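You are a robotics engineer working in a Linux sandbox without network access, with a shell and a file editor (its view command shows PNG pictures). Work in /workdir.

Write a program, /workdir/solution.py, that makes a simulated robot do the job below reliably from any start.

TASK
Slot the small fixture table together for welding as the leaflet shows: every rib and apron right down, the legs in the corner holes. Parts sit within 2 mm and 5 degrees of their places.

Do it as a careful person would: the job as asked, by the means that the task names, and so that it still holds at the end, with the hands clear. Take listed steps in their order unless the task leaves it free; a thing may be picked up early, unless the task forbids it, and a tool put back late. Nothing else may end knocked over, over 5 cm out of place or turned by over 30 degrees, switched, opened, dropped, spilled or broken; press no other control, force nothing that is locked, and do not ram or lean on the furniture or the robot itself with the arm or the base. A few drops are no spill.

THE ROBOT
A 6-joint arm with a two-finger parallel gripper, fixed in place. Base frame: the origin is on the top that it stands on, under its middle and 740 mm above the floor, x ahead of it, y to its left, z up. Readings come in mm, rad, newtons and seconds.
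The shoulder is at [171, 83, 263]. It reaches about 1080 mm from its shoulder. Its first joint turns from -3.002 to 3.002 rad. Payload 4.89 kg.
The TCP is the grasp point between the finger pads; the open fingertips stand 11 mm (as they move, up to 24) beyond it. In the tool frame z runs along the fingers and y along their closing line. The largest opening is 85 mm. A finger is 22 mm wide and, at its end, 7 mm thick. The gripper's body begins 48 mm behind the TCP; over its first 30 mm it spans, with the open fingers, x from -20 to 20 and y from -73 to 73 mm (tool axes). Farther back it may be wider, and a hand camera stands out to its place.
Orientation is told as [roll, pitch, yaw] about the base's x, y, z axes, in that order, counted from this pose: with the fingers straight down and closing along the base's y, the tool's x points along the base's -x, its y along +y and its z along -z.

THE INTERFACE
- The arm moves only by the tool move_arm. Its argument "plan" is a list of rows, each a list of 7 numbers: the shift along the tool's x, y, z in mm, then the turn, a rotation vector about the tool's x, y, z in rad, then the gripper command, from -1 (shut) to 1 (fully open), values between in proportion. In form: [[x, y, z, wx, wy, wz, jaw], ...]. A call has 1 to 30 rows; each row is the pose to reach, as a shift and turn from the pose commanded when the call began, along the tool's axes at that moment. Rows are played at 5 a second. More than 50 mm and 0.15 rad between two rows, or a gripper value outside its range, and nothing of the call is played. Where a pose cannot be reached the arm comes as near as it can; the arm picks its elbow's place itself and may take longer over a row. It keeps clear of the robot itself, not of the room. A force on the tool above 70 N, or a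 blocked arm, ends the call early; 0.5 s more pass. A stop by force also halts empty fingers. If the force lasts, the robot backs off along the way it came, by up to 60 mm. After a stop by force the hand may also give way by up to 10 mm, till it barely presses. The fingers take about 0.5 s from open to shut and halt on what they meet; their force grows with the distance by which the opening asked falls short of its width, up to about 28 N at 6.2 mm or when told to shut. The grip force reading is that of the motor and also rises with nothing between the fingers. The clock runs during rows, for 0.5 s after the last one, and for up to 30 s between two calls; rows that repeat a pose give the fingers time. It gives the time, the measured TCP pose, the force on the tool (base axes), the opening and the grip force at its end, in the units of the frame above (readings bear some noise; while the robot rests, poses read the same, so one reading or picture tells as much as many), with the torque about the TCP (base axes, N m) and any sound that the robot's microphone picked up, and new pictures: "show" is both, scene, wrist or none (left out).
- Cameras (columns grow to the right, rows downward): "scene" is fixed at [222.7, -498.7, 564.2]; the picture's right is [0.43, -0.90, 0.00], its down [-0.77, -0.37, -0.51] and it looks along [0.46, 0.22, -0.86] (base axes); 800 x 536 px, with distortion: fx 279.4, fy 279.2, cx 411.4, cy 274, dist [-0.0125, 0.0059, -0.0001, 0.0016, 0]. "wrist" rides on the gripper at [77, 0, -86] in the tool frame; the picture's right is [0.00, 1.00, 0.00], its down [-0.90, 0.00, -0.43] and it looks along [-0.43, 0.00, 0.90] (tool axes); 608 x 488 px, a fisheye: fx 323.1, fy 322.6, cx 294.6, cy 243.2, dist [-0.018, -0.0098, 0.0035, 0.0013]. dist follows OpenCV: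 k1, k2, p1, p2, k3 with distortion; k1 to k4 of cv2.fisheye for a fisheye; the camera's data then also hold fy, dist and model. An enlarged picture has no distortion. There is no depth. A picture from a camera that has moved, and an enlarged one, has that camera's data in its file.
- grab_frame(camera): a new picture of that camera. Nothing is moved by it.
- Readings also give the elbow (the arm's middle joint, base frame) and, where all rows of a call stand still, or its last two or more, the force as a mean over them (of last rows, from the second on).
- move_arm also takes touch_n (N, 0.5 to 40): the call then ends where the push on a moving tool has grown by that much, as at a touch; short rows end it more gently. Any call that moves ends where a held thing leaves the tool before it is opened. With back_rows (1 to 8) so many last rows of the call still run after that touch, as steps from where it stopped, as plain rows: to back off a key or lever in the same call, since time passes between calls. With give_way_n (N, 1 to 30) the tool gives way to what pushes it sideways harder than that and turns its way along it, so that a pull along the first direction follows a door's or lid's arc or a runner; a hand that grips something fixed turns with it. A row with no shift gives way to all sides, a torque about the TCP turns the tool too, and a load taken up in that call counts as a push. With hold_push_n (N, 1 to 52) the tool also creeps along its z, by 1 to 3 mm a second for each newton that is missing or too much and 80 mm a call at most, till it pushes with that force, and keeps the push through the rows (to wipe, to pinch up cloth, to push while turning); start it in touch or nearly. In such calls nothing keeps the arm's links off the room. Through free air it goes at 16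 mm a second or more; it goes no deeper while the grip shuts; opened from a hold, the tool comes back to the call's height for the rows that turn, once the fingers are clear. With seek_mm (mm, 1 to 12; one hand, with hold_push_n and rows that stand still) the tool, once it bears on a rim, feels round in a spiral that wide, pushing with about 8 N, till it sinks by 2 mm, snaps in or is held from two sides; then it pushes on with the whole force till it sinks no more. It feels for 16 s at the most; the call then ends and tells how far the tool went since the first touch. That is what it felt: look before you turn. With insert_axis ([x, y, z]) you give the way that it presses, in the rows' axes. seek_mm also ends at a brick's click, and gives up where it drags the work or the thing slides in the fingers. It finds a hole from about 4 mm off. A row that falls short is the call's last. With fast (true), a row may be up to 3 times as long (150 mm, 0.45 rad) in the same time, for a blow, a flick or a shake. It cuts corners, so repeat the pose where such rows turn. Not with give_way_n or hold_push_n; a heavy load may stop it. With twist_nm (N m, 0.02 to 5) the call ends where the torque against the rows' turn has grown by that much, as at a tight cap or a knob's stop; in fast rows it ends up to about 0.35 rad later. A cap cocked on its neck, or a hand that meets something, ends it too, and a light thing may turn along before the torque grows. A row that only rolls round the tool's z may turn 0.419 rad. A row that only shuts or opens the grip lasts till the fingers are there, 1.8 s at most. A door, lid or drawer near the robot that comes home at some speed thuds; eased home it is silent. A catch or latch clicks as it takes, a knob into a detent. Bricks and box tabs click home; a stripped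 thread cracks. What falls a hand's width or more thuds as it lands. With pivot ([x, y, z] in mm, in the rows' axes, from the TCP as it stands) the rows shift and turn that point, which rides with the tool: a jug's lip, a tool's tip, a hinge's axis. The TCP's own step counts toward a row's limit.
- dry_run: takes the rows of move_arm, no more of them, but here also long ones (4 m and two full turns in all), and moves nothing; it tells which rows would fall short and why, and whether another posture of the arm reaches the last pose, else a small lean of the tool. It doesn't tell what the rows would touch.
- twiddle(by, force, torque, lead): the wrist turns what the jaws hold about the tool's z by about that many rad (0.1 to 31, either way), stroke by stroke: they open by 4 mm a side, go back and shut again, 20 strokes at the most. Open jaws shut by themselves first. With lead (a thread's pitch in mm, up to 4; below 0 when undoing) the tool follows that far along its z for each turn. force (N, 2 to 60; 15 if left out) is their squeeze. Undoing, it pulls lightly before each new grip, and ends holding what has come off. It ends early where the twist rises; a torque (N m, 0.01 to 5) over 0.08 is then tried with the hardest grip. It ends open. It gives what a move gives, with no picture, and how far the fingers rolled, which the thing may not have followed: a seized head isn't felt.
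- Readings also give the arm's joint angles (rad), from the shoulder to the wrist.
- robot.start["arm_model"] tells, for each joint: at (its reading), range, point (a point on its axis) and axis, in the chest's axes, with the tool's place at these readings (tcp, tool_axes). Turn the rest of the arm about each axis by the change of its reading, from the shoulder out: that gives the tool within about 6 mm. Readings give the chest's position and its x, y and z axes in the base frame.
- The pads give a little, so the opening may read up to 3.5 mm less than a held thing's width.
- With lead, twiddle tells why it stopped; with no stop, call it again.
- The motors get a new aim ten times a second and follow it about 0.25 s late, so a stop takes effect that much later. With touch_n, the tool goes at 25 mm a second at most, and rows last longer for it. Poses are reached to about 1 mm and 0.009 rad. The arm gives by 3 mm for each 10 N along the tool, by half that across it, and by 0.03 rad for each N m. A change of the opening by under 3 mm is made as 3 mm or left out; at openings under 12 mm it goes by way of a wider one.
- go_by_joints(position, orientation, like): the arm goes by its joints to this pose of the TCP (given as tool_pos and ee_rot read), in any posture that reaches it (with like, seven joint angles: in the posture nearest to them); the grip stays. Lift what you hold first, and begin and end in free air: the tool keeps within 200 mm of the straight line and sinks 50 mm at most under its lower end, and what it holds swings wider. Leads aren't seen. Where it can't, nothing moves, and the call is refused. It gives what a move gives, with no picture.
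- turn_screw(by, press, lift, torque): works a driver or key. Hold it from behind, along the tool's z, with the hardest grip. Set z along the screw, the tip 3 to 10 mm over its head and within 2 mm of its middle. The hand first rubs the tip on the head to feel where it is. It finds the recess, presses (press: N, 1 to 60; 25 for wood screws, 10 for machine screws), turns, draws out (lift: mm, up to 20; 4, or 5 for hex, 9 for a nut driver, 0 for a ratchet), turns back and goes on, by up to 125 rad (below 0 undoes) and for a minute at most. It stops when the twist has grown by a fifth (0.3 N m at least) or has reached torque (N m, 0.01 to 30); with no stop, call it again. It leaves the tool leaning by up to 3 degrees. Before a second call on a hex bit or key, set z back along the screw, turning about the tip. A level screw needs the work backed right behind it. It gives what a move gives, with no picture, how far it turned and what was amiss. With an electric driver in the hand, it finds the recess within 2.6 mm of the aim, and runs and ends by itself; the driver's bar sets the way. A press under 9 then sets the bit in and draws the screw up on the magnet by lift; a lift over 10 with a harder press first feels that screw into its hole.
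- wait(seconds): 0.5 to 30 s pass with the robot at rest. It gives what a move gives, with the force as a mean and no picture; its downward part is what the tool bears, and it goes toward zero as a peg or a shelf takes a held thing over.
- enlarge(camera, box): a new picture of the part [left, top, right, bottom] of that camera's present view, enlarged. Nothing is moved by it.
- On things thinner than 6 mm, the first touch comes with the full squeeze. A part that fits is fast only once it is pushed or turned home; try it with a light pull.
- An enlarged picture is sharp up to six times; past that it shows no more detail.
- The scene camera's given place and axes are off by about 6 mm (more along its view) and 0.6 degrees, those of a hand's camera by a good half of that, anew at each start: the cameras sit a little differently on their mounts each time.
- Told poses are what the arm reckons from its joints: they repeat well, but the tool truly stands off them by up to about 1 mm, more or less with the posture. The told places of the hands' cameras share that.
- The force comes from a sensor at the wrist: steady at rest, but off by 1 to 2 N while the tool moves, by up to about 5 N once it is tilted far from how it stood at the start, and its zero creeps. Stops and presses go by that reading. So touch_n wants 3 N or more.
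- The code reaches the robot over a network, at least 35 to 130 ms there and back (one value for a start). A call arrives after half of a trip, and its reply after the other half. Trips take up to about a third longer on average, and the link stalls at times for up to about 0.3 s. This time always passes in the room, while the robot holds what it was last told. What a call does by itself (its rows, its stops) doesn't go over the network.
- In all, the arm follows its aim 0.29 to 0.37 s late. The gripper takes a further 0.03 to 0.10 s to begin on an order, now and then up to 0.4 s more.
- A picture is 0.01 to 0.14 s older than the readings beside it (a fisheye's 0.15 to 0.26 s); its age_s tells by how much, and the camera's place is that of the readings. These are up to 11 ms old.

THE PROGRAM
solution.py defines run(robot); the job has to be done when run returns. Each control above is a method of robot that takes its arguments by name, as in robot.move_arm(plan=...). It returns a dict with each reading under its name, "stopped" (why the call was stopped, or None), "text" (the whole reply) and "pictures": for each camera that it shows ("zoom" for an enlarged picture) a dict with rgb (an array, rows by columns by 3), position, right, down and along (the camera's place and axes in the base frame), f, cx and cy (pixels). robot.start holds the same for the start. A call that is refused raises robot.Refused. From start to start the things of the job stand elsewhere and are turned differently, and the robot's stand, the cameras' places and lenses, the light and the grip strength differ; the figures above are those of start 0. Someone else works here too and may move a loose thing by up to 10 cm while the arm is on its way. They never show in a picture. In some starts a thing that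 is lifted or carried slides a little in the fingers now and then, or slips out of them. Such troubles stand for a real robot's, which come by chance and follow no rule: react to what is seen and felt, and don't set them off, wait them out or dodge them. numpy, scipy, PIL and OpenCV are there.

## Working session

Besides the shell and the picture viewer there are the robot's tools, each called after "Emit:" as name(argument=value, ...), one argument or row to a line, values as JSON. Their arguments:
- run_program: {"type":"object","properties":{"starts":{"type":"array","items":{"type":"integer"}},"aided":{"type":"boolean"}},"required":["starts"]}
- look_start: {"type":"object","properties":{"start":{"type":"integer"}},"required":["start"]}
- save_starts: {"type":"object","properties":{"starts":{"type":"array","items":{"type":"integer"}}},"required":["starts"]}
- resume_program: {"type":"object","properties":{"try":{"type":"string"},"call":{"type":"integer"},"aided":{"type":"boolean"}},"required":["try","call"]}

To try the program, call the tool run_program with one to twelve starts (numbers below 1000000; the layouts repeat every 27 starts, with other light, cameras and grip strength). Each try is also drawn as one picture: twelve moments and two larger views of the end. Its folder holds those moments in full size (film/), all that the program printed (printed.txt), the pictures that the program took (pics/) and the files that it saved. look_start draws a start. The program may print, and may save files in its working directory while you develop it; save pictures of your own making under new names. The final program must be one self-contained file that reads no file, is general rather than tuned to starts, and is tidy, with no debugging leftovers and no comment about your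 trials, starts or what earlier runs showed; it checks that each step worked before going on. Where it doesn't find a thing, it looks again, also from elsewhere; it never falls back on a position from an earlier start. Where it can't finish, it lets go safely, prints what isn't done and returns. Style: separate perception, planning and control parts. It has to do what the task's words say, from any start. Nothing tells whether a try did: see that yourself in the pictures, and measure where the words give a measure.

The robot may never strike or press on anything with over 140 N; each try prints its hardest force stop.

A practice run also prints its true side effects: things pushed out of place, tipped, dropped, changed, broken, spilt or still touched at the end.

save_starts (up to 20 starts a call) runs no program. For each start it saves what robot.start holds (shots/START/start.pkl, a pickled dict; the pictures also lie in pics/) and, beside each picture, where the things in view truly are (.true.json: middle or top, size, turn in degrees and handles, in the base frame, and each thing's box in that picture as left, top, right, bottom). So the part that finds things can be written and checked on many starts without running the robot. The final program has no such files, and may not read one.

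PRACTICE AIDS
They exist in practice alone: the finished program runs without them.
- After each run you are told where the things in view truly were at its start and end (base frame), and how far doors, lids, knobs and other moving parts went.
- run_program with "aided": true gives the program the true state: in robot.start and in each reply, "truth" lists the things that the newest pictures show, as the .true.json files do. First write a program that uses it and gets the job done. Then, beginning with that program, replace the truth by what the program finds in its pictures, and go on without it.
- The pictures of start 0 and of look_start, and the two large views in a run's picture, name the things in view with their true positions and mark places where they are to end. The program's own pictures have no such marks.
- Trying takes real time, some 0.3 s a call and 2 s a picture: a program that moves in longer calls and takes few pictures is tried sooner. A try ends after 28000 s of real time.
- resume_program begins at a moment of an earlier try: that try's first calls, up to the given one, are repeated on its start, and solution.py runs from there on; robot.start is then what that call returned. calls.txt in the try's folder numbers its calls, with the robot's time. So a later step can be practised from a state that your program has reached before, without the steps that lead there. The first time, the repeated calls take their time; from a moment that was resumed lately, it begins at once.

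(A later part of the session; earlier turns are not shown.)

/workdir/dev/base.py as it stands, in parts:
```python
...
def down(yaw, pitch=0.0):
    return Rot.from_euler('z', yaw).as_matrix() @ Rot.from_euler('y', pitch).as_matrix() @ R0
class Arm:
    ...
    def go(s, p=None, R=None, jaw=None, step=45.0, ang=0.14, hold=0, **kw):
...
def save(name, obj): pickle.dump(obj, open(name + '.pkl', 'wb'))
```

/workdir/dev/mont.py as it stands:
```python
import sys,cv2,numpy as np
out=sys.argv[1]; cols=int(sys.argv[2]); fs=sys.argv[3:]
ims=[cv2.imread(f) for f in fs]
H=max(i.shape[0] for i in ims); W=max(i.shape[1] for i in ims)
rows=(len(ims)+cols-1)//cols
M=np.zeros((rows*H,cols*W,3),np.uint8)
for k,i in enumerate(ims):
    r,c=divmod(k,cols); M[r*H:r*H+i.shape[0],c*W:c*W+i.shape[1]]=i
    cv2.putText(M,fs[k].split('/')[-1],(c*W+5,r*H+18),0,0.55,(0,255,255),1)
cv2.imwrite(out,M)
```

```bash
cd /workdir; cat dev/base.py > solution.py; cat >> solution.py <<'EOF'
CAM_P = np.array([77., 0, -86])
def cam_pose(target, dist, yaw, pitch):
    R = down(yaw, pitch)
    along = R @ np.array([-0.43, 0, 0.903])
    c = np.array(target, float) - along * dist
    return c - R @ CAM_P, R
def brief(r): return ' '.join('%s=%s' % (k, r.get(k)) for k in ('tool_pos', 'ee_rot', 'wrist_force', 'mean force', 'torque', 'finger_gap', 'finger_force', 'stopped'))
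def run(robot):
    a = Arm(robot); out = {'start': robot.start}
    T = robot.start['truth']
    rib = max([t for t in T if t['name'] == 'long rib'], key=lambda t: t['centre'][0])['centre']
    P = np.array([rib[0] - 24, rib[1] + 310, 6.])
    a.go([a.p[0], a.p[1], 380])
    a.go([380, -480, 380], down(0, 0.35), hold=2)
    out['survey'] = robot.grab_frame(camera='wrist')
    for k, yaw in enumerate([0, 1.2, -np.pi / 2, -np.pi]):
        if k == 2: a.go(R=down(0, 0.2))
        p, R = cam_pose(P, 270, yaw, 0.21)
        a.go(p, R, hold=2)
        out['cal%d' % k] = robot.enlarge(camera='wrist', box=[125, 60, 465, 400]); out['cal%dr' % k] = a.last
        print(p, brief(a.last))
    out['slot'] = robot.enlarge(camera='wrist', box=[255, 200, 335, 280])
    a.go([rib[0], rib[1] + 40, 130], down(-np.pi / 2, 0.15), jaw=-0.45, hold=2)
    out['rack'] = robot.enlarge(camera='wrist', box=[125, 60, 465, 400])
    z = a.R[:, 2]
    tip = np.array([rib[0], rib[1], 32.])
    a.go(tip - 23 * z + [0, 0, 40]); a.go(tip - 23 * z, step=15, hold=2); print(brief(a.last))
    out['pre'] = robot.grab_frame(camera='wrist')
    a.go(jaw=-1, hold=3); print(brief(a.last))
    a.go(a.p + [0, 0, 70], step=15, hold=3); print(brief(a.last))
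    out['held'] = robot.grab_frame(camera='wrist')
    out['heldz'] = robot.enlarge(camera='wrist', box=[125, 0, 465, 340])
    out['heldz2'] = robot.enlarge(camera='wrist', box=[235, 0, 355, 120])
    a.go([P[0] + 25, P[1], a.p[2]]); a.go([P[0] + 25, P[1], a.p[2] - 62], hold=3, step=20); print(brief(a.last))
    out['hover'] = robot.grab_frame(camera='wrist')
    out['hoverz'] = robot.enlarge(camera='wrist', box=[125, 0, 465, 340])
    out['hovers'] = robot.grab_frame(camera='scene')
    out['hoversz'] = robot.enlarge(camera='scene', box=[400, 280, 540, 400])
    a.go(a.p + [0, 0, -16], step=1.5, touch_n=5); print(a.last['text'])
    print(brief(robot.wait(seconds=0.5)))
    print(brief(robot.move_arm(plan=[[0, 0, 0, 0, 0, 0, -1]] * 3)))
    print(brief(robot.move_arm(plan=[[0, 0, -1, 0, 0, 0, -1]] * 3)))
    print(brief(robot.move_arm(plan=[[0, 0, -1, 0, 0, 0, -1]] * 3)))
    print(brief(robot.move_arm(plan=[[0, 0, -1, 0, 0, 0, -1]] * 3)))
    save('out', out)
EOF
```

```text
(no output)
```

Emit:
run_program(
  starts=[12],
  aided=true,
)

```text
start 12: the program ran to its end; ended at 51 s after 35 calls; force stops 0; side effects: none; picture: runs/006_start12/film.png
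truly, at the start (base frame, mm): long rib middle [354.0, -810.0, 27.0], turned 90.0 degrees; long apron middle [318.0, -810.0, 27.0], turned 90.0 degrees; long apron middle [282.0, -810.0, 27.0], turned 90.0 degrees; long rib middle [246.0, -810.0, 27.0], turned 90.0 degrees; cross rib middle [330.0, -282.0, 27.0], turned -180.0 degrees; end apron middle [330.0, -246.0, 27.0], turned -180.0 degrees; cross rib middle [330.0, -210.0, 27.0], turned -180.0 degrees; cross rib middle [330.0, -174.0, 27.0], turned -180.0 degrees; end apron middle [330.0, -138.0, 27.0], turned -180.0 degrees; table leg middle [509.0, -899.0, 41.0], turned -89.0 degrees; table leg middle [516.0, -815.0, 41.0], turned 136.0 degrees; table leg middle [385.0, -803.0, 41.0], turned 89.0 degrees; table leg middle [451.0, -670.0, 41.0], turned 152.0 degrees; fixture table leaflet middle [25.0, -494.0, 133.0], turned 98.0 degrees
truly, at the end (base frame, mm): long rib middle [353.0, -810.0, 27.0], turned 90.0 degrees; long apron middle [318.0, -810.0, 27.0], turned 90.0 degrees; long apron middle [282.0, -810.0, 27.0], turned 90.0 degrees; long rib middle [246.0, -810.0, 27.0], turned 90.0 degrees; cross rib middle [330.0, -282.0, 27.0], turned -180.0 degrees; end apron middle [330.0, -246.0, 27.0], turned -180.0 degrees; cross rib middle [330.0, -210.0, 27.0], turned -180.0 degrees; cross rib middle [330.0, -174.0, 27.0], turned -180.0 degrees; end apron middle [330.0, -138.0, 27.0], turned -180.0 degrees; table leg middle [509.0, -899.0, 41.0], turned -89.0 degrees; table leg middle [516.0, -815.0, 41.0], turned 136.0 degrees; table leg middle [389.0, -805.0, 33.0], turned 93.0 degrees; table leg middle [451.0, -670.0, 41.0], turned 152.0 degrees; fixture table leaflet middle [25.0, -494.0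, 133.0], turned 98.0 degrees
.02, -0.01] finger_gap=85.3 finger_force=0.0 stopped=None
[ 335.34395197 -500.          168.49384074] tool_pos=[335.1, -500.0, 168.5] ee_rot=[-0.002, 0.213, 3.14] wrist_force=[-1.3, 0.7, -0.4] mean force=[-1.27, 0.53, -0.4] torque=[-0.13, -0.2, -0.04] finger_gap=85.3 finger_force=0.0 stopped=None
tool_pos=[351.5, -816.1, 62.3] ee_rot=[0.007, 0.143, -1.572] wrist_force=[-5.8, -1.1, 15.0] mean force=[-6.38, -0.97, 14.3] torque=[0.06, -0.35, -0.01] finger_gap=29.9 finger_force=3.8 stopped=None
tool_pos=[351.6, -816.6, 62.2] ee_rot=[0.009, 0.145, -1.573] wrist_force=[-5.4, -1.9, 13.2] mean force=[-5.54, -1.62, 13.57] torque=[0.01, -0.33, -0.02] finger_gap=29.9 finger_force=15.0 stopped=None
tool_pos=[354.2, -813.4, 125.2] ee_rot=[0.0, 0.15, -1.573] wrist_force=[-0.4, -0.1, -1.0] mean force=[-0.47, -0.33, -0.92] torque=[0.01, -0.09, -0.01] finger_gap=29.9 finger_force=14.8 stopped=None
tool_pos=[354.8, -500.1, 62.8] ee_rot=[0.002, 0.15, -1.573] wrist_force=[-0.2, 0.0, -0.9] mean force=[-0.15, -0.4, -0.78] torque=[-0.01, -0.04, 0.0] finger_gap=29.9 finger_force=14.9 stopped=None
time_s: 44.5
tool_pos: [355.0, -500.2, 46.9]
ee_rot: [0.002, 0.15, -1.573]
wrist_force: [-0.6, -0.7, -0.2]
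torque: [0.06, -0.11, 0.0]
finger_gap: 29.9
finger_force: 14.9
joint angles: [-1.29, 0.634, 0.0, 1.827, 2.318, 1.529, 0.281]
elbow: [136.9, -240.0, 604.8]
joints allow a turn about the tool's z of: [2.793, -3.316]
chest position: [0.1, 0.0, 263.0]
chest axes: [[1.0, 0.0, 0.0], [0.0, 1.0, 0.0], [0.0, 0.0, 1.0]]
tool_pos=[355.0, -500.2, 47.0] ee_rot=[0.002, 0.15, -1.573] wrist_force=[-0.6, -0.4, 0.0] mean force=[-0.73, -0.63, -0.21] torque=[0.02, -0.11, -0.01] finger_gap=29.9 finger_force=14.3 stopped=None
tool_pos=[355.0, -500.2, 47.0] ee_rot=[0.002, 0.15, -1.573] wrist_force=[-0.9, -0.6, -0.3] mean force=[-0.7, -0.61, -0.22] torque=[0.06, -0.16, -0.01] finger_gap=29.9 finger_force=14.5 stopped=None
tool_pos=[355.0, -500.4, 47.9] ee_rot=[0.002, 0.15, -1.573] wrist_force=[-1.3, -0.7, -0.1] mean force=[-1.0, -0.67, -0.14] torque=[0.05, -0.21, -0.02] finger_gap=29.9 finger_force=15.2 stopped=None
tool_pos=[355.0, -500.5, 49.0] ee_rot=[0.002, 0.15, -1.573] wrist_force=[-0.9, -0.5, -0.9] mean force=[-0.85, -0.57, -0.47] torque=[0.06, -0.16, -0.02] finger_gap=29.9 finger_force=14.5 stopped=None
tool_pos=[355.2, -500.5, 49.9] ee_rot=[0.002, 0.15, -1.573] wrist_force=[-1.2, -0.2, -0.9] mean force=[-1.23, -0.22, -0.87] torque=[0.01, -0.2, -0.03] finger_gap=29.9 finger_force=14.7 stopped=None
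```

```bash
cd /workdir; d=$(ls -d runs/*/ | tail -1); ls $d/pics/*.png | xargs -n1 basename | tr '\n' ' '
```

```text
000_scene.png 000_wrist.png 003_wrist.png 006_zoom.png 008_zoom.png 012_zoom.png 015_zoom.png 016_zoom.png 018_zoom.png 022_wrist.png 026_wrist.png 027_zoom.png 028_zoom.png 032_wrist.png 033_zoom.png 034_scene.png 035_zoom.png 
```

```bash
cd /workdir; d=runs/006_start12/pics; python3 dev/mont.py dev/a.png 3 $d/003_wrist.png $d/006_zoom.png $d/016_zoom.png $d/018_zoom.png $d/022_wrist.png $d/035_zoom.png; head -8 runs/006_start12/printed.txt | cut -c1-200
```

```text
[ 324.65604803 -500.          168.49384074] tool_pos=[324.6, -499.8, 168.3] ee_rot=[-0.004, 0.213, -0.002] wrist_force=[-0.2, -1.0, 0.4] mean force=[-0.33, -1.09, -0.44] torque=[0.15, -0.03, -0.01] fi
[ 328.06357756 -504.98077211  168.49384074] tool_pos=[327.5, -505.0, 168.7] ee_rot=[-0.004, 0.206, 1.197] wrist_force=[-0.5, -0.1, -0.8] mean force=[-0.29, 0.06, -0.81] torque=[0.02, -0.05, 0.02] fing
[ 330.         -494.65604803  168.49384074] tool_pos=[330.2, -494.4, 169.0] ee_rot=[-0.004, 0.208, -1.569] wrist_force=[0.1, -0.8, -1.1] mean force=[-0.23, -0.73, -0.97] torque=[0.1, -0.02, -0.01] fin
[ 335.34395197 -500.          168.49384074] tool_pos=[335.1, -500.0, 168.5] ee_rot=[-0.002, 0.213, 3.14] wrist_force=[-1.3, 0.7, -0.4] mean force=[-1.27, 0.53, -0.4] torque=[-0.13, -0.2, -0.04] finger
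tool_pos=[351.5, -816.1, 62.3] ee_rot=[0.007, 0.143, -1.572] wrist_force=[-5.8, -1.1, 15.0] mean force=[-6.38, -0.97, 14.3] torque=[0.06, -0.35, -0.01] finger_gap=29.9 finger_force=3.8 stopped=None
tool_pos=[351.6, -816.6, 62.2] ee_rot=[0.009, 0.145, -1.573] wrist_force=[-5.4, -1.9, 13.2] mean force=[-5.54, -1.62, 13.57] torque=[0.01, -0.33, -0.02] finger_gap=29.9 finger_force=15.0 stopped=None
tool_pos=[354.2, -813.4, 125.2] ee_rot=[0.0, 0.15, -1.573] wrist_force=[-0.4, -0.1, -1.0] mean force=[-0.47, -0.33, -0.92] torque=[0.01, -0.09, -0.01] finger_gap=29.9 finger_force=14.8 stopped=None
tool_pos=[354.8, -500.1, 62.8] ee_rot=[0.002, 0.15, -1.573] wrist_force=[-0.2, 0.0, -0.9] mean force=[-0.15, -0.4, -0.78] torque=[-0.01, -0.04, 0.0] finger_gap=29.9 finger_force=14.9 stopped=None
```

View /workdir/dev/a.png

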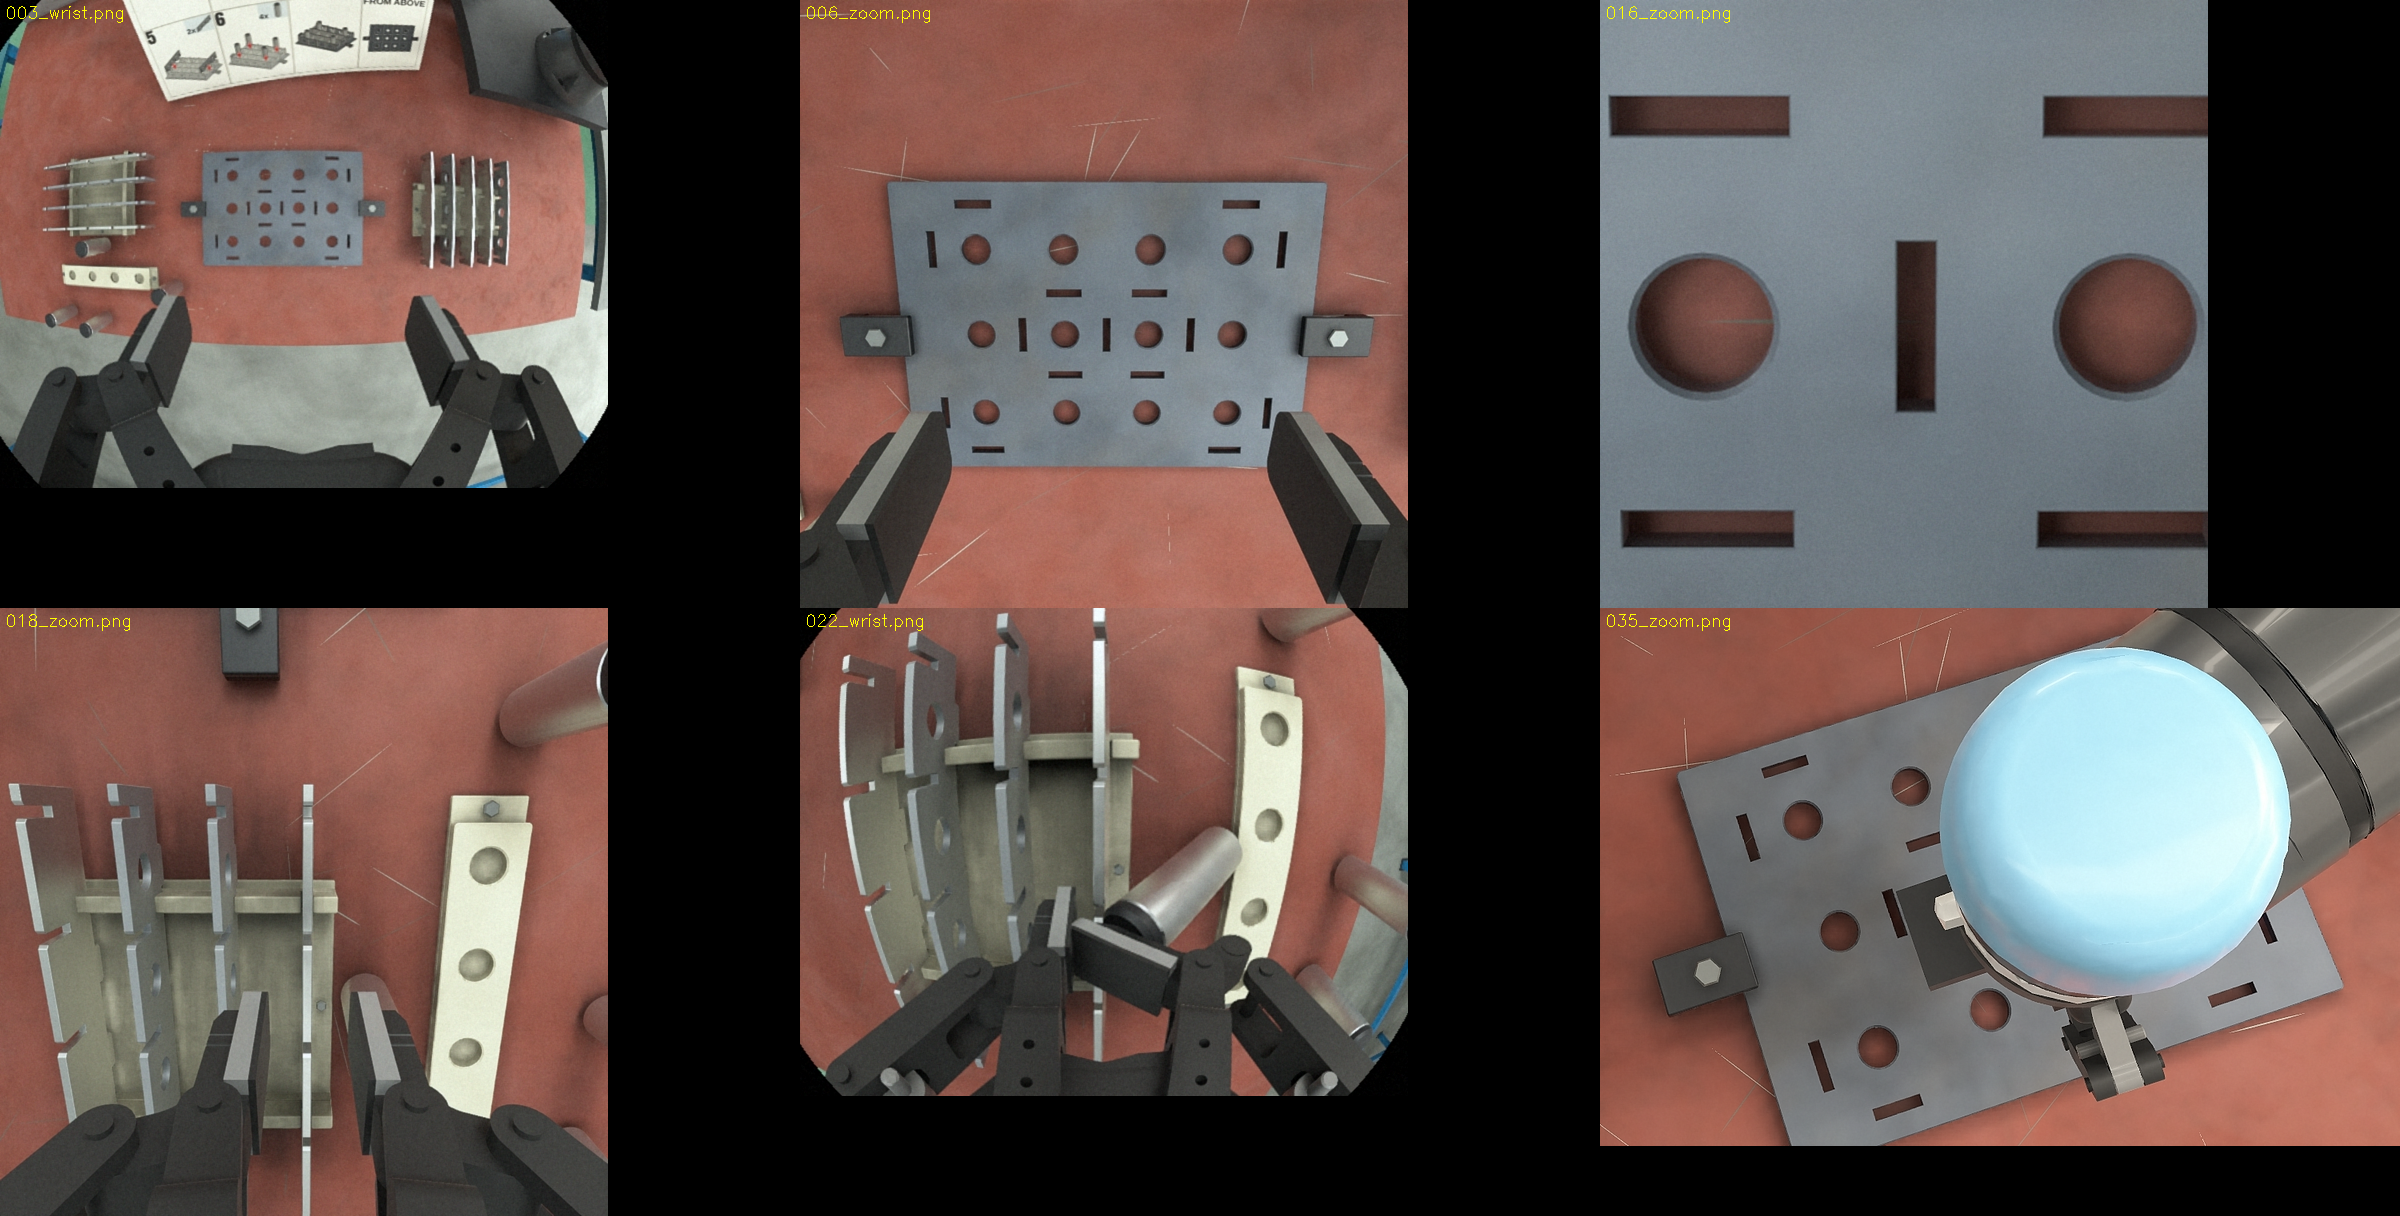

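```bash
cd /workdir; mkdir -p src; cat > src/10_head.py <<'EOF'
"""Slots the small fixture table together: long ribs, long aprons, cross ribs, end aprons, legs.

Lengths are in mm, angles in rad, forces in N; places are in the robot's base frame.
"""
from dataclasses import dataclass

import cv2
import numpy as np
from scipy import ndimage
from scipy.optimize import least_squares
from scipy.spatial.transform import Rotation

# ======================================================================================
# The kit and the hand
# ======================================================================================

# Top plate, in its own frame: u along it, v across it.
PLATE_SIZE = (244.0, 174.0)
PLATE_TOP = 6.0
HOLE_RADIUS = 8.8
HOLES = [(u, v) for u in (-75, -25, 25, 75) for v in (-50, 0, 50)]
CORNER_HOLES = [(u, v) for u in (-75, 75) for v in (-50, 50)]
SLOT_SIZE = (20.8, 4.8)
SLOTS_ALONG = [(s * a, t * a) for a in (25, 75) for s in (-1, 1) for t in (-1, 1)]
SLOTS_ACROSS = [(u, 0) for u in (-50, 0, 50)] + [(u, v) for u in (-100, 100) for v in (-50, 50)]

UP = np.array([0.0, 0.0, 1.0])
HAND_DOWN = np.diag([-1.0, 1.0, -1.0])


def unit(v):
    v = np.asarray(v, float)
    return v / np.linalg.norm(v, axis=-1, keepdims=True)


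def turn(rotvec):
    return Rotation.from_rotvec(rotvec).as_matrix()


def rotvec(matrix):
    return Rotation.from_matrix(matrix).as_rotvec()


def heading(angle):
    return np.array([np.cos(angle), np.sin(angle), 0.0])


def wrap(angle, period=2 * np.pi):
    return (angle + period / 2) % period - period / 2


def hand_axes(yaw, lean=0.0):
    """Tool axes of a hand that points down; a positive lean raises the camera's side."""
    return turn(UP * yaw) @ turn([0.0, lean, 0.0]) @ HAND_DOWN


EOF
cat > src/20_view.py <<'EOF'
# ======================================================================================
# Perception: pictures
# ======================================================================================

class View:
    """A picture with its camera. `mount` is the shift and turn from the told to the true camera."""

    def __init__(self, picture, mount=None):
        self.rgb = np.asarray(picture["rgb"], np.float32)
        self.size = self.rgb.shape[1::-1]
        self.focal = np.array([picture["f"], picture.get("fy", picture["f"])], float)
        self.centre = np.array([picture["cx"], picture["cy"]], float)
        self.fisheye = picture.get("model") == "fisheye"
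        self.dist = np.array(picture.get("dist", np.zeros(5)), float)
        self.told_position = np.array(picture["position"], float)
        left, _, right = np.linalg.svd(np.column_stack([picture[k] for k in ("right", "down", "along")]))
        self.told_axes = left @ right
        self.set_mount(np.zeros(6) if mount is None else mount)

    def set_mount(self, mount):
        self.position = self.told_position + self.told_axes @ mount[:3]
        self.axes = self.told_axes @ turn(mount[3:])

    def project(self, points):
        local = (np.asarray(points, float) - self.position) @ self.axes
        if self.fisheye:
            off = np.maximum(np.hypot(local[..., 0], local[..., 1]), 1e-9)
            angle = np.arctan2(off, local[..., 2])
            flat = local[..., :2] * (self._bent(np.minimum(angle, 1.6)) / off)[..., None]
        else:
            flat = local[..., :2] / np.maximum(local[..., 2:], 1e-3)
        return flat * self.focal + self.centre

    def _bent(self, angle):
        return angle * np.polyval([*self.dist[3::-1], 1.0], angle ** 2)

    def rays(self, pixels):
        flat = (np.asarray(pixels, float) - self.centre) / self.focal
        if self.fisheye:
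            off = np.maximum(np.linalg.norm(flat, axis=-1, keepdims=True), 1e-9)
            table = np.linspace(0, 1.6, 400)
            angle = np.interp(off, self._bent(table), table)
            local = np.concatenate([flat / off * np.sin(angle), np.cos(angle)], -1)
        else:
            local = unit(np.concatenate([flat, np.ones_like(flat[..., :1])], -1))
        return local @ self.axes.T

    def on_level(self, pixels, z):
        """Where the rays through these pixels meet the level z."""
        rays = self.rays(pixels)
        return self.position + rays * ((z - self.position[2]) / np.minimum(rays[..., 2:], -1e-3))

    def inside(self, pixels, margin=2.0):
        ok = ((pixels >= margin) & (pixels <= np.array(self.size) - 1 - margin)).all(-1)
        if self.fisheye:
            ok &= np.linalg.norm((pixels - self.centre) / self.focal, axis=-1) < 1.02
        return ok


def sample(image, pixels):
    """Bilinear values of an image at pixels of shape (rows, columns, 2)."""
    pixels = np.clip(pixels, -1e4, 1e4).astype(np.float32)
    return cv2.remap(image, pixels[..., 0], pixels[..., 1], cv2.INTER_LINEAR, borderMode=cv2.BORDER_REPLICATE)


def find_edges(view, image, points, across, reach, signed=True):
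    """Seeks a step in `image` within `reach` pixels of each point, along its direction `across`.

    Returns the pixels found, the unit normals there and the height of each step (0 where
    there is none). A signed step has to fall along `across`.
    """
    pixels = view.project(points)
    normals = unit(view.project(points + 0.05 * across) - pixels + 1e-9)
    steps = np.arange(-reach - 1.5, reach + 1.51, 0.25)
    sideways = normals[:, ::-1] * [1, -1]
    line = pixels[:, None] + steps[None, :, None] * normals[:, None]
    profile = sum(sample(image, line + s * sideways[:, None]) for s in (-1, 0, 1)) / 3
    slope = -ndimage.gaussian_filter1d(profile, 3.0, axis=1, order=1, mode="nearest") * 10
    if slope.ndim == 3:
        slope = np.linalg.norm(slope, axis=2)
    elif not signed:
        slope = np.abs(slope)
    best = 6 + np.argmax(slope[:, 6:-6], axis=1)
    before, peak, after = (slope[np.arange(len(best)), best + k] for k in (-1, 0, 1))
    is_peak = (peak >= before) & (peak >= after)
    offset = steps[best] + 0.125 * (after - before) / np.maximum(2 * peak - before - after, 1e-6) * is_peak
    height = np.where(is_peak & view.inside(pixels, reach + 3), np.maximum(peak, 0), 0)
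    return pixels + offset[:, None] * normals, normals, height


EOF
cat > dev/t3.py <<'EOF'
import pickle,sys
exec(open('src/10_head.py').read()+open('src/20_view.py').read())
np.set_printoptions(precision=4,suppress=True,linewidth=200)
o=pickle.load(open('runs/006_start12/out.pkl','rb'))
views=[View(o['cal%d'%k]['pictures']['zoom']) for k in range(4)]
def model(r,sl,sw,L,W):
    P=[];N=[];T=[]
    for (u,v) in HOLES:
        for a in np.arange(16)*np.pi/8:
            d=np.array([np.cos(a),np.sin(a)]); P.append([u,v]+d*r); N.append(-d); T.append(0)
    for S,ax in ((SLOTS_ALONG,0),(SLOTS_ACROSS,1)):
        e=np.eye(2)[ax]; f=np.eye(2)[1-ax]
        for c in S:
            for s in (-1,1):
                for t in (-7,-3.5,0,3.5,7): P.append(c+e*t+f*s*sw/2); N.append(-s*f); T.append(1)
                P.append(c+e*s*sl/2); N.append(-s*e); T.append(2)
    for s in (-1,1):
        for t in np.linspace(-115,115,24): P.append([t,s*W/2]); N.append([0,s]); T.append(3)
        for t in np.linspace(-80,80,17):
            if abs(t)>15: P.append([s*L/2,t]); N.append([s,0]); T.append(4)
    return np.c_[P,np.zeros(len(P))],np.c_[N,np.zeros(len(P))],np.array(T)
def world(x):
    P,N,T=model(*x[11:16]); R=turn([x[9],x[10],0])@turn(UP*x[8])
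    return P@R.T+[x[6],x[7],6],N@R.T,T
x=np.r_[np.zeros(6),330,-500,np.pi/2,0,0,8.5,20.6,4.6,244,174]
for reach in (10,6,3,2,2):
    P,N,T=world(x); obs=[]
    for v in views:
        v.set_mount(x[:6]); px,n,h=find_edges(v,v.rgb[...,2].copy(),P,N,reach); obs.append((px,n,h>15))
    def res(x):
        P,N,T=world(x); out=[]
        for v,(px,n,ok) in zip(views,obs):
            v.set_mount(x[:6]); out.append((((v.project(P)-px)*n).sum(1))[ok])
        return np.concatenate(out)
    s=least_squares(res,x,loss='cauchy',f_scale=max(0.3,reach/6),x_scale='jac'); x=s.x
    print(reach,x,np.median(np.abs(s.fun)),len(s.fun))
P,N,T=world(x)
for v,(px,n,ok) in zip(views,obs):
    v.set_mount(x[:6]); r=((v.project(P)-px)*n).sum(1)
    ok=ok&(abs(r)<1)
    print(v.focal,v.centre,v.size,[round(float(np.std(r[ok&(T==t)])),2) for t in range(5)], np.linalg.lstsq(n[ok],r[ok],rcond=None)[0])
EOF
python3 dev/t3.py
```

```text
10 [  -1.2736    0.578     1.988     0.0019    0.0002    0.003   329.3149 -499.1167    1.5645   -0.0007   -0.0002    8.3687   20.5909    4.5499  243.6608  173.5289] 0.223862560996849 1765
6 [  -1.3868    0.4171    2.0669    0.0014    0.0006    0.0022  329.3065 -499.1059    1.566    -0.0009   -0.        8.4746   20.5462    4.5485  243.6429  173.4699] 0.18686655467406948 1765
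3 [  -1.1011    0.3441    2.1535    0.0012   -0.0005    0.007   329.3057 -499.1251    1.5611   -0.0009   -0.0001    8.5115   20.5402    4.551   243.5656  173.4048] 0.16620774019861365 1765
2 [  -1.1935    0.2709    2.2189    0.001    -0.0001    0.0058  329.3052 -499.1435    1.5623   -0.0007   -0.0001    8.5439   20.5369    4.5507  243.5043  173.3455] 0.149904196309848 1762
2 [  -1.2112    0.2694    2.2193    0.001    -0.        0.0056  329.305  -499.1435    1.5625   -0.0007   -0.0001    8.5437   20.5377    4.5511  243.5034  173.3457] 0.14979519899575172 1761
[447.8 447.8] [302.9 333.5] (608, 608) [0.4, 0.17, 0.16, 0.21, 0.22] [0.0027 0.0499]
[447.8 447.8] [302.9 333.5] (608, 608) [0.35, 0.12, 0.12, 0.14, 0.08] [ 0.0195 -0.013 ]
[447.8 447.8] [302.9 333.5] (608, 608) [0.43, 0.13, 0.13, 0.15, 0.17] [-0.0297  0.1662]
[447.8 447.8] [302.9 333.5] (608, 608) [0.38, 0.2, 0.21, 0.26, 0.1] [ 0.0127 -0.0427]
```

```bash
cd /workdir; cat > dev/collect.py <<'EOF'
import pickle
CAM = np.array([77., 0, -86]); CAM_DIR = unit([-0.43, 0, 0.903])
def cam_pose(target, dist, axes): return np.array(target, float) - axes @ (CAM_DIR * dist + CAM), axes
class Reach:
    def __init__(s, start):
        m = start['arm_model']; c = np.array(start['chest position'], float)
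        P = np.array(m['point']) + c; A = np.array(m['axis'])
        lat = A[1]; s.base = np.array([P[0][0], P[0][1], P[1][2]])
        flat = lambda v: v - lat * (v @ lat)
        s.a2 = np.linalg.norm(flat(P[3] - P[1])); s.a3 = np.linalg.norm(flat(P[4] - P[3]))
        s.d4 = (P[5] - s.base) @ lat; s.d5 = abs((P[6] - P[5]) @ A[5])
        s.d6 = (np.array(m['tcp']) + c - P[5]) @ A[6]
    def wrist(s, p, z):
        w = p - s.d6 * z - s.base
        q1 = np.arctan2(w[1], w[0]) - np.arcsin(s.d4 / np.hypot(w[0], w[1]))
        lat = heading(q1 + np.pi / 2); a5 = unit(np.cross(z, lat))
        return w - s.d5 * a5 - s.d4 * lat, a5
    def slack(s, p, R): return s.a2 + s.a3 - np.linalg.norm(s.wrist(p, R[:, 2])[0])
    def q6(s, p, R):
        a5 = s.wrist(p, R[:, 2])[1]; return np.arctan2(R[:, 1] @ a5, -R[:, 0] @ a5)
    def axes(s, p, z, q6):
        a5 = s.wrist(p, z)[1]; x = -np.cos(q6) * a5 - np.sin(q6) * np.cross(z, a5) * -1
        return np.column_stack([x, np.cross(z, x), z])
class Arm:
    def __init__(s, robot):
        s.r = robot; s.last = robot.start; s.k = Reach(robot.start); s.sync(); s.jaw = 1.0
    def sync(s):
        s.p = np.array(s.last['tool_pos'], float); s.R = Rotation.from_euler('xyz', s.last['ee_rot']).as_matrix() @ HAND_DOWN
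    def go(s, p=None, R=None, jaw=None, step=45.0, hold=0, **kw):
        p = s.p if p is None else np.array(p, float); R = s.R if R is None else R
        jaw = s.jaw if jaw is None else jaw
        qa, qb = s.k.q6(s.p, s.R), s.k.q6(p, R)
        n = max(1, int(np.ceil(max(np.linalg.norm(p - s.p) / step, (abs(qa - qb) + np.linalg.norm(rotvec(s.R.T @ R))) / 0.4))))
        while True:
            poses = [(s.p, s.R)]
            for t in np.arange(1, n + 1) / n:
                q = s.p + (p - s.p) * t; z = unit(s.R[:, 2] * (1 - t) + R[:, 2] * t)
                poses.append((q, s.k.axes(q, z, qa + (qb - qa) * t)))
            if max(np.linalg.norm(rotvec(a[1].T @ b[1])) for a, b in zip(poses, poses[1:])) < 0.135: break
            n += 1
        assert np.allclose(poses[-1][1], R, atol=1e-6)
        poses = poses[1:] + [poses[-1]] * hold
        while poses:
            part, poses = poses[:30], poses[30:]
            rows = [[*map(float, s.R.T @ (q - s.p)), *map(float, rotvec(s.R.T @ Q)), float(jaw)] for q, Q in part]
            s.last = s.r.move_arm(plan=rows, **kw)
            s.p, s.R = part[-1]; s.jaw = jaw
            if s.last['stopped'] or 'out of reach' in s.last['text']:
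                print('STOP', s.last['stopped'], s.last['text'][-400:]); s.sync(); break
        return s.last
def run(robot):
    a = Arm(robot); out = {'start': robot.start}; T = {}
    def shot(name, p, R, box=None):
        p = np.array(p, float)
        if a.k.slack(p, R) < 5 or abs(a.k.q6(p, R)) > 3.0:
            print(name, 'unreachable', a.k.slack(p, R), a.k.q6(p, R)); return
        a.go(p, R, hold=2)
        out[name] = robot.enlarge(camera='wrist', box=box) if box else robot.grab_frame(camera='wrist')
        out[name]['reading'] = {k: v for k, v in a.last.items() if k != 'pictures'}
        for t in out[name].get('truth', []): T[t['name'] + str(t['centre'])] = t
    a.go([a.p[0], a.p[1], 370])
    shot('s0', [400, -300, 370], hand_axes(0, 0.3))
    shot('s1', [400, -600, 340], hand_axes(0, 0.2))
    shot('s2', [420, -720, 270], hand_axes(-np.pi / 2, 0.0))
    rib = max([t for t in T.values() if t['name'] == 'long rib'], key=lambda t: t['centre'][0])['centre']
    P = np.array([rib[0] - 24, rib[1] + 310, 6.])
    legs = [t for t in T.values() if t['name'] == 'table leg']
    for i, t in enumerate(legs):
        c = np.array(t['centre']); az = np.arctan2(c[1], c[0] - 60)
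        for lean in np.arange(0.2, -1.0, -0.1):
            p, R = cam_pose([c[0], c[1], 50], 230, hand_axes(az, lean))
            if a.k.slack(p, R) > 10: break
        if lean < -0.05:
            for lean in np.arange(0.3, 1.2, 0.1):
                p, R = cam_pose([c[0], c[1], 50], 230, hand_axes(az + np.pi + 0.3, lean))
                if a.k.slack(p, R) > 10: break
        p[2] = max(p[2], 150)
        shot('leg%d' % i, p, R)
    shot('long', *cam_pose([rib[0] - 54, rib[1], 35], 300, hand_axes(-np.pi + 0.3, -0.15)), box=[140, 90, 450, 370])
    B = [125, 60, 465, 400]
    for k, (yaw, d) in enumerate([(-np.pi, (30, -50, 0)), (-np.pi / 2, (-30, 30, 0)), (0, (30, -40, 0)), (1.3, (0, 50, 0))]):
        shot('cal%d' % k, *cam_pose(P + d, 280, hand_axes(yaw, 0.21)), box=B)
    shot('cross', *cam_pose(P + [0, 290, 30], 300, hand_axes(np.pi / 2, -0.15)), box=[140, 90, 450, 370])
    out['T'] = list(T.values())
    pickle.dump(out, open('out.pkl', 'wb'))
EOF
cat src/10_head.py src/20_view.py dev/collect.py > solution.py
cat > dev/t4.py <<'EOF'
exec(open('solution.py').read())
s=pickle.load(open('shots/0/start.pkl','rb')); k=Reach(s)
p=np.array([400,-500,200.]); R=hand_axes(0.5,0.3); print(np.abs(k.axes(p,R[:,2],k.q6(p,R))-R).max())
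for P in ([330,-400,6],[330,-500,6],[280,-550,6]):
    P=np.array(P,float)
    for p,R in [cam_pose(P+[-30,-310,29], 300, hand_axes(-np.pi + 0.3, -0.15))]+[cam_pose(P + d, 280, hand_axes(yaw, 0.21)) for yaw,d in [(-np.pi, (30, -50, 0)), (-np.pi / 2, (-30, 30, 0)), (0, (30, -40, 0)), (1.3, (0, 50, 0))]]+[cam_pose(P + [0, 290, 30], 300, hand_axes(np.pi / 2, -0.15))]:
        print(p.round(),round(k.slack(p,R)),round(k.q6(p,R),2),(k.wrist(p,R[:,2])[0]+k.base).round())
for p,R in (([400, -600, 340], hand_axes(0, 0.2)),([420, -720, 270], hand_axes(-np.pi / 2, 0.0))): print(k.slack(np.array(p,float),R))
EOF
python3 dev/t4.py
```

```text
1.7613130656267544
[ 375. -687.  210.] 141 1.57 [ 252. -620.  449.]
[ 368. -450.  178.] 390 1.83 [ 162. -388.  409.]
[ 300. -362.  178.] 417 0.24 [ 146. -350.  435.]
[ 352. -440.  178.] 347 -1.14 [ 240. -404.  424.]
[ 328. -357.  178.] 490 -2.47 [ 179. -272.  399.]
[ 330. -189.  211.] 515 -2.66 [ 165. -200.  464.]
[ 375. -787.  210.] 53 1.54 [ 255. -715.  449.]
[ 368. -550.  178.] 303 1.79 [ 165. -481.  410.]
[ 300. -462.  178.] 333 0.19 [ 149. -443.  435.]
[ 352. -540.  178.] 268 -1.21 [ 243. -493.  422.]
[ 328. -457.  178.] 414 -2.55 [ 183. -359.  398.]
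[ 330. -289.  211.] 454 -2.78 [ 169. -281.  464.]
[ 325. -837.  210.] 26 1.46 [ 209. -754.  448.]
[ 318. -600.  178.] 275 1.69 [ 122. -517.  412.]
[ 250. -512.  178.] 306 0.1 [ 107. -479.  436.]
[ 302. -590.  178.] 250 -1.31 [ 198. -527.  420.]
[ 278. -507.  178.] 397 -2.68 [ 140. -390.  396.]
[ 280. -339.  211.] 443 -2.93 [ 128. -307.  465.]
134.10009060175855
79.77389573438745
```

```bash
cd /workdir; sed -i 's/x = -np.cos(q6) \* a5 - np.sin(q6) \* np.cross(z, a5) \* -1/x = -np.cos(q6) * a5 - np.sin(q6) * np.cross(z, a5)/' dev/collect.py; cat src/10_head.py src/20_view.py dev/collect.py > solution.py; python3 dev/t4.py | head -1
```

```text
1.6653345369377348e-16
```

Emit:
run_program(
  starts=[1,5,6,15,20,24],
  aided=true,
)

```text
start 1: the program ran to its end; ended at 44 s after 27 calls; force stops 0; side effects: none; picture: runs/007_start1/film.png
truly, at the start (base frame, mm): long rib middle [353.0, -710.0, 27.0], turned 90.0 degrees; long apron middle [318.0, -710.0, 27.0], turned 90.0 degrees; long apron middle [282.0, -710.0, 27.0], turned 90.0 degrees; long rib middle [246.0, -710.0, 27.0], turned 90.0 degrees; cross rib middle [330.0, -182.0, 27.0], turned -180.0 degrees; end apron middle [330.0, -146.0, 27.0], turned -180.0 degrees; cross rib middle [330.0, -110.0, 27.0], turned -180.0 degrees; cross rib middle [330.0, -74.0, 27.0], turned -180.0 degrees; end apron middle [330.0, -38.0, 27.0], turned -180.0 degrees; table leg middle [502.0, -835.0, 41.0], turned -42.0 degrees; table leg middle [440.0, -735.0, 46.0], turned 90.0 degrees; table leg middle [381.0, -639.0, 36.0], turned -41.0 degrees; table leg middle [495.0, -424.0, 41.0], turned 142.0 degrees; fixture table leaflet middle [27.0, -444.0, 133.0], turned 79.0 degrees
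truly, at the end (base frame, mm): long rib middle [353.0, -710.0, 27.0], turned 90.0 degrees; long apron middle [318.0, -710.0, 27.0], turned 90.0 degrees; long apron middle [282.0, -710.0, 27.0], turned 90.0 degrees; long rib middle [246.0, -710.0, 27.0], turned 90.0 degrees; cross rib middle [330.0, -182.0, 27.0], turned -180.0 degrees; end apron middle [330.0, -146.0, 27.0], turned -180.0 degrees; cross rib middle [330.0, -110.0, 27.0], turned -180.0 degrees; cross rib middle [330.0, -74.0, 27.0], turned -180.0 degrees; end apron middle [330.0, -38.0, 27.0], turned -180.0 degrees; table leg middle [502.0, -835.0, 41.0], turned -42.0 degrees; table leg middle [440.0, -735.0, 46.0], turned 90.0 degrees; table leg middle [381.0, -639.0, 36.0], turned -41.0 degrees; table leg middle [495.0, -424.0, 41.0], turned 142.0 degrees; fixture table leaflet middle [27.0, -444.0, 133.0], turned 79.0 degrees

start 5: the program ran to its end; ended at 42 s after 27 calls; force stops 0; side effects: none; picture: runs/007_start5/film.png
truly, at the start (base frame, mm): long rib middle [354.0, -760.0, 27.0], turned 90.0 degrees; long apron middle [318.0, -760.0, 27.0], turned 90.0 degrees; long apron middle [282.0, -760.0, 27.0], turned 90.0 degrees; long rib middle [246.0, -760.0, 27.0], turned 90.0 degrees; cross rib middle [330.0, -232.0, 27.0], turned -180.0 degrees; end apron middle [330.0, -196.0, 27.0], turned -180.0 degrees; cross rib middle [330.0, -160.0, 27.0], turned -180.0 degrees; cross rib middle [330.0, -124.0, 27.0], turned -180.0 degrees; end apron middle [330.0, -88.0, 27.0], turned -180.0 degrees; table leg middle [501.0, -846.0, 12.0], turned 91.0 degrees; table leg middle [503.0, -772.0, 41.0], turned -93.0 degrees; table leg middle [494.0, -629.0,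 41.0], turned 2.0 degrees; table leg middle [468.0, -497.0, 41.0], turned 28.0 degrees; fixture table leaflet middle [9.0, -523.0, 133.0], turned 85.0 degrees
truly, at the end (base frame, mm): long rib middle [354.0, -760.0, 27.0], turned 90.0 degrees; long apron middle [318.0, -760.0, 27.0], turned 90.0 degrees; long apron middle [282.0, -760.0, 27.0], turned 90.0 degrees; long rib middle [246.0, -760.0, 27.0], turned 90.0 degrees; cross rib middle [330.0, -232.0, 27.0], turned -180.0 degrees; end apron middle [330.0, -196.0, 27.0], turned -180.0 degrees; cross rib middle [330.0, -160.0, 27.0], turned -180.0 degrees; cross rib middle [330.0, -124.0, 27.0], turned -180.0 degrees; end apron middle [330.0, -88.0, 27.0], turned -180.0 degrees; table leg middle [501.0, -846.0, 12.0], turned 91.0 degrees; table leg middle [503.0, -772.0, 41.0], turned -93.0 degrees; table leg middle [494.0, -629.0, 41.0], turned 2.0 degrees; table leg middle [468.0, -497.0, 41.0], turned 28.0 degrees; fixture table leaflet middle [9.0, -523.0, 133.0], turned 85.0 degrees

start 6: the program ran to its end; ended at 44 s after 27 calls; force stops 0; side effects: none; picture: runs/007_start6/film.png
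truly, at the start (base frame, mm): long rib middle [354.0, -810.0, 27.0], turned 90.0 degrees; long apron middle [318.0, -810.0, 27.0], turned 90.0 degrees; long apron middle [282.0, -810.0, 27.0], turned 90.0 degrees; long rib middle [246.0, -810.0, 27.0], turned 90.0 degrees; cross rib middle [330.0, -282.0, 27.0], turned 180.0 degrees; end apron middle [330.0, -246.0, 27.0], turned 180.0 degrees; cross rib middle [330.0, -210.0, 27.0], turned 180.0 degrees; cross rib middle [330.0, -174.0, 27.0], turned 180.0 degrees; end apron middle [330.0, -138.0, 27.0], turned 180.0 degrees; table leg middle [417.0, -953.0, 12.0], turned 174.0 degrees; table leg middle [472.0, -828.0, 41.0], turned 72.0 degrees; table leg middle [487.0, -592.0, 41.0], turned 89.0 degrees; table leg middle [483.0, -648.0, 41.0], turned 165.0 degrees
truly, at the end (base frame, mm): long rib middle [354.0, -810.0, 27.0], turned 90.0 degrees; long apron middle [318.0, -810.0, 27.0], turned 90.0 degrees; long apron middle [282.0, -810.0, 27.0], turned 90.0 degrees; long rib middle [246.0, -810.0, 27.0], turned 90.0 degrees; cross rib middle [330.0, -282.0, 27.0], turned 180.0 degrees; end apron middle [330.0, -246.0, 27.0], turned 180.0 degrees; cross rib middle [330.0, -210.0, 27.0], turned 180.0 degrees; cross rib middle [330.0, -174.0, 27.0], turned 180.0 degrees; end apron middle [330.0, -138.0, 27.0], turned 180.0 degrees; table leg middle [417.0, -953.0, 12.0], turned 174.0 degrees; table leg middle [472.0, -828.0, 41.0], turned 72.0 degrees; table leg middle [487.0, -592.0, 41.0], turned 89.0 degrees; table leg middle [483.0, -648.0, 41.0], turned 165.0 degrees; fixture table leaflet middle [5.0, -485.0, 133.0], turned 89.0 degrees

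start 15: the program ran to its end; ended at 41 s after 27 calls; force stops 0; side effects: none; picture: runs/007_start15/film.png
truly, at the start (base frame, mm): long rib middle [304.0, -860.0, 27.0], turned 90.0 degrees; long apron middle [268.0, -860.0, 27.0], turned 90.0 degrees; long apron middle [232.0, -860.0, 27.0], turned 90.0 degrees; long rib middle [196.0, -860.0, 27.0], turned 90.0 degrees; cross rib middle [280.0, -332.0, 27.0], turned 180.0 degrees; end apron middle [280.0, -296.0, 27.0], turned 180.0 degrees; cross rib middle [280.0, -260.0, 27.0], turned 180.0 degrees; cross rib middle [280.0, -224.0, 27.0], turned 180.0 degrees; end apron middle [280.0, -188.0, 27.0], turned 180.0 degrees; table leg middle [452.0, -941.0, 12.0], turned -90.0 degrees; table leg middle [456.0, -876.0, 12.0], turned -90.0 degrees; table leg middle [464.0, -751.0, 41.0], turned -105.0 degrees; table leg middle [381.0, -742.0, 41.0], turned 125.0 degrees
truly, at the end (base frame, mm): long rib middle [304.0, -860.0, 27.0], turned 90.0 degrees; long apron middle [268.0, -860.0, 27.0], turned 90.0 degrees; long apron middle [232.0, -860.0, 27.0], turned 90.0 degrees; long rib middle [196.0, -860.0, 27.0], turned 90.0 degrees; cross rib middle [280.0, -332.0, 27.0], turned 180.0 degrees; end apron middle [280.0, -296.0, 27.0], turned 180.0 degrees; cross rib middle [280.0, -260.0, 27.0], turned 180.0 degrees; cross rib middle [280.0, -224.0, 27.0], turned 180.0 degrees; end apron middle [280.0, -188.0, 27.0], turned 180.0 degrees; table leg middle [452.0, -941.0, 12.0], turned -90.0 degrees; table leg middle [456.0, -876.0, 12.0], turned -90.0 degrees; table leg middle [464.0, -751.0, 41.0], turned -105.0 degrees; table leg middle [381.0, -742.0, 41.0], turned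 125.0 degrees; fixture table leaflet middle [-55.0, -571.0, 133.0], turned 88.0 degrees

start 20: the program ran to its end; ended at 45 s after 27 calls; force stops 0; side effects: none; picture: runs/007_start20/film.png
truly, at the start (base frame, mm): long rib middle [354.0, -710.0, 27.0], turned 90.0 degrees; long apron middle [318.0, -710.0, 27.0], turned 90.0 degrees; long apron middle [282.0, -710.0, 27.0], turned 90.0 degrees; long rib middle [246.0, -710.0, 27.0], turned 90.0 degrees; cross rib middle [330.0, -182.0, 27.0], turned -180.0 degrees; end apron middle [330.0, -146.0, 27.0], turned -180.0 degrees; cross rib middle [330.0, -110.0, 27.0], turned -180.0 degrees; cross rib middle [330.0, -74.0, 27.0], turned -180.0 degrees; end apron middle [330.0, -38.0, 27.0], turned -180.0 degrees; table leg middle [365.0, -882.0, 41.0], turned -12.0 degrees; table leg middle [511.0, -776.0, 41.0], turned -22.0 degrees; table leg middle [471.0, -693.0, 41.0], turned 164.0 degrees; table leg middle [462.0, -553.0, 41.0], turned 127.0 degrees; fixture table leaflet middle [96.0, -444.0, 133.0], turned 95.0 degrees
truly, at the end (base frame, mm): long rib middle [354.0, -710.0, 27.0], turned 90.0 degrees; long apron middle [318.0, -710.0, 27.0], turned 90.0 degrees; long apron middle [282.0, -710.0, 27.0], turned 90.0 degrees; long rib middle [246.0, -710.0, 27.0], turned 90.0 degrees; cross rib middle [330.0, -182.0, 27.0], turned -180.0 degrees; end apron middle [330.0, -146.0, 27.0], turned -180.0 degrees; cross rib middle [330.0, -110.0, 27.0], turned -180.0 degrees; cross rib middle [330.0, -74.0, 27.0], turned -180.0 degrees; end apron middle [330.0, -38.0, 27.0], turned -180.0 degrees; table leg middle [365.0, -882.0, 41.0], turned -12.0 degrees; table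 leg middle [511.0, -776.0, 41.0], turned -22.0 degrees; table leg middle [471.0, -693.0, 41.0], turned 164.0 degrees; table leg middle [462.0, -553.0, 41.0], turned 127.0 degrees; fixture table leaflet middle [96.0, -444.0, 133.0], turned 95.0 degrees

start 24: the program ran to its end; ended at 41 s after 27 calls; force stops 0; side effects: none; picture: runs/007_start24/film.png
truly, at the start (base frame, mm): long rib middle [304.0, -860.0, 27.0], turned 90.0 degrees; long apron middle [268.0, -860.0, 27.0], turned 90.0 degrees; long apron middle [232.0, -860.0, 27.0], turned 90.0 degrees; long rib middle [196.0, -860.0, 27.0], turned 90.0 degrees; cross rib middle [280.0, -332.0, 27.0], turned 180.0 degrees; end apron middle [280.0, -296.0, 27.0], turned 180.0 degrees; cross rib middle [280.0, -260.0, 27.0], turned 180.0 degrees; cross rib middle [280.0, -224.0, 27.0], turned 180.0 degrees; end apron middle [280.0, -188.0, 27.0], turned 180.0 degrees; table leg middle [467.0, -905.0, 41.0], turned 1.0 degrees; table leg middle [472.0, -857.0, 41.0], turned -25.0 degrees; table leg middle [451.0, -704.0, 41.0], turned -39.0 degrees; table leg middle [417.0, -610.0, 41.0], turned 172.0 degrees; fixture table leaflet middle [35.0, -492.0, 133.0], turned 86.0 degrees
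truly, at the end (base frame, mm): long rib middle [304.0, -860.0, 27.0], turned 90.0 degrees; long apron middle [268.0, -860.0, 27.0], turned 90.0 degrees; long apron middle [232.0, -860.0, 27.0], turned 90.0 degrees; long rib middle [196.0, -860.0, 27.0], turned 90.0 degrees; cross rib middle [280.0, -332.0, 27.0], turned 180.0 degrees; end apron middle [280.0, -296.0, 27.0], turned 180.0 degrees; cross rib middle [280.0, -260.0, 27.0], turned 180.0 degrees; cross rib middle [280.0, -224.0, 27.0], turned 180.0 degrees; end apron middle [280.0, -188.0, 27.0], turned 180.0 degrees; table leg middle [467.0, -905.0, 41.0], turned 1.0 degrees; table leg middle [472.0, -857.0, 41.0], turned -25.0 degrees; table leg middle [451.0, -704.0, 41.0], turned -39.0 degrees; table leg middle [417.0, -610.0, 41.0], turned 172.0 degrees; fixture table leaflet middle [35.0, -492.0, 133.0], turned 86.0 degrees
```

```bash
cd /workdir; ls runs; cat runs/*start{1,5,6,15,20,24}/printed.txt
```

```text
003_start12
004_start12
005_start12
006_start12
007_start1
007_start15
007_start20
007_start24
007_start5
007_start6
```

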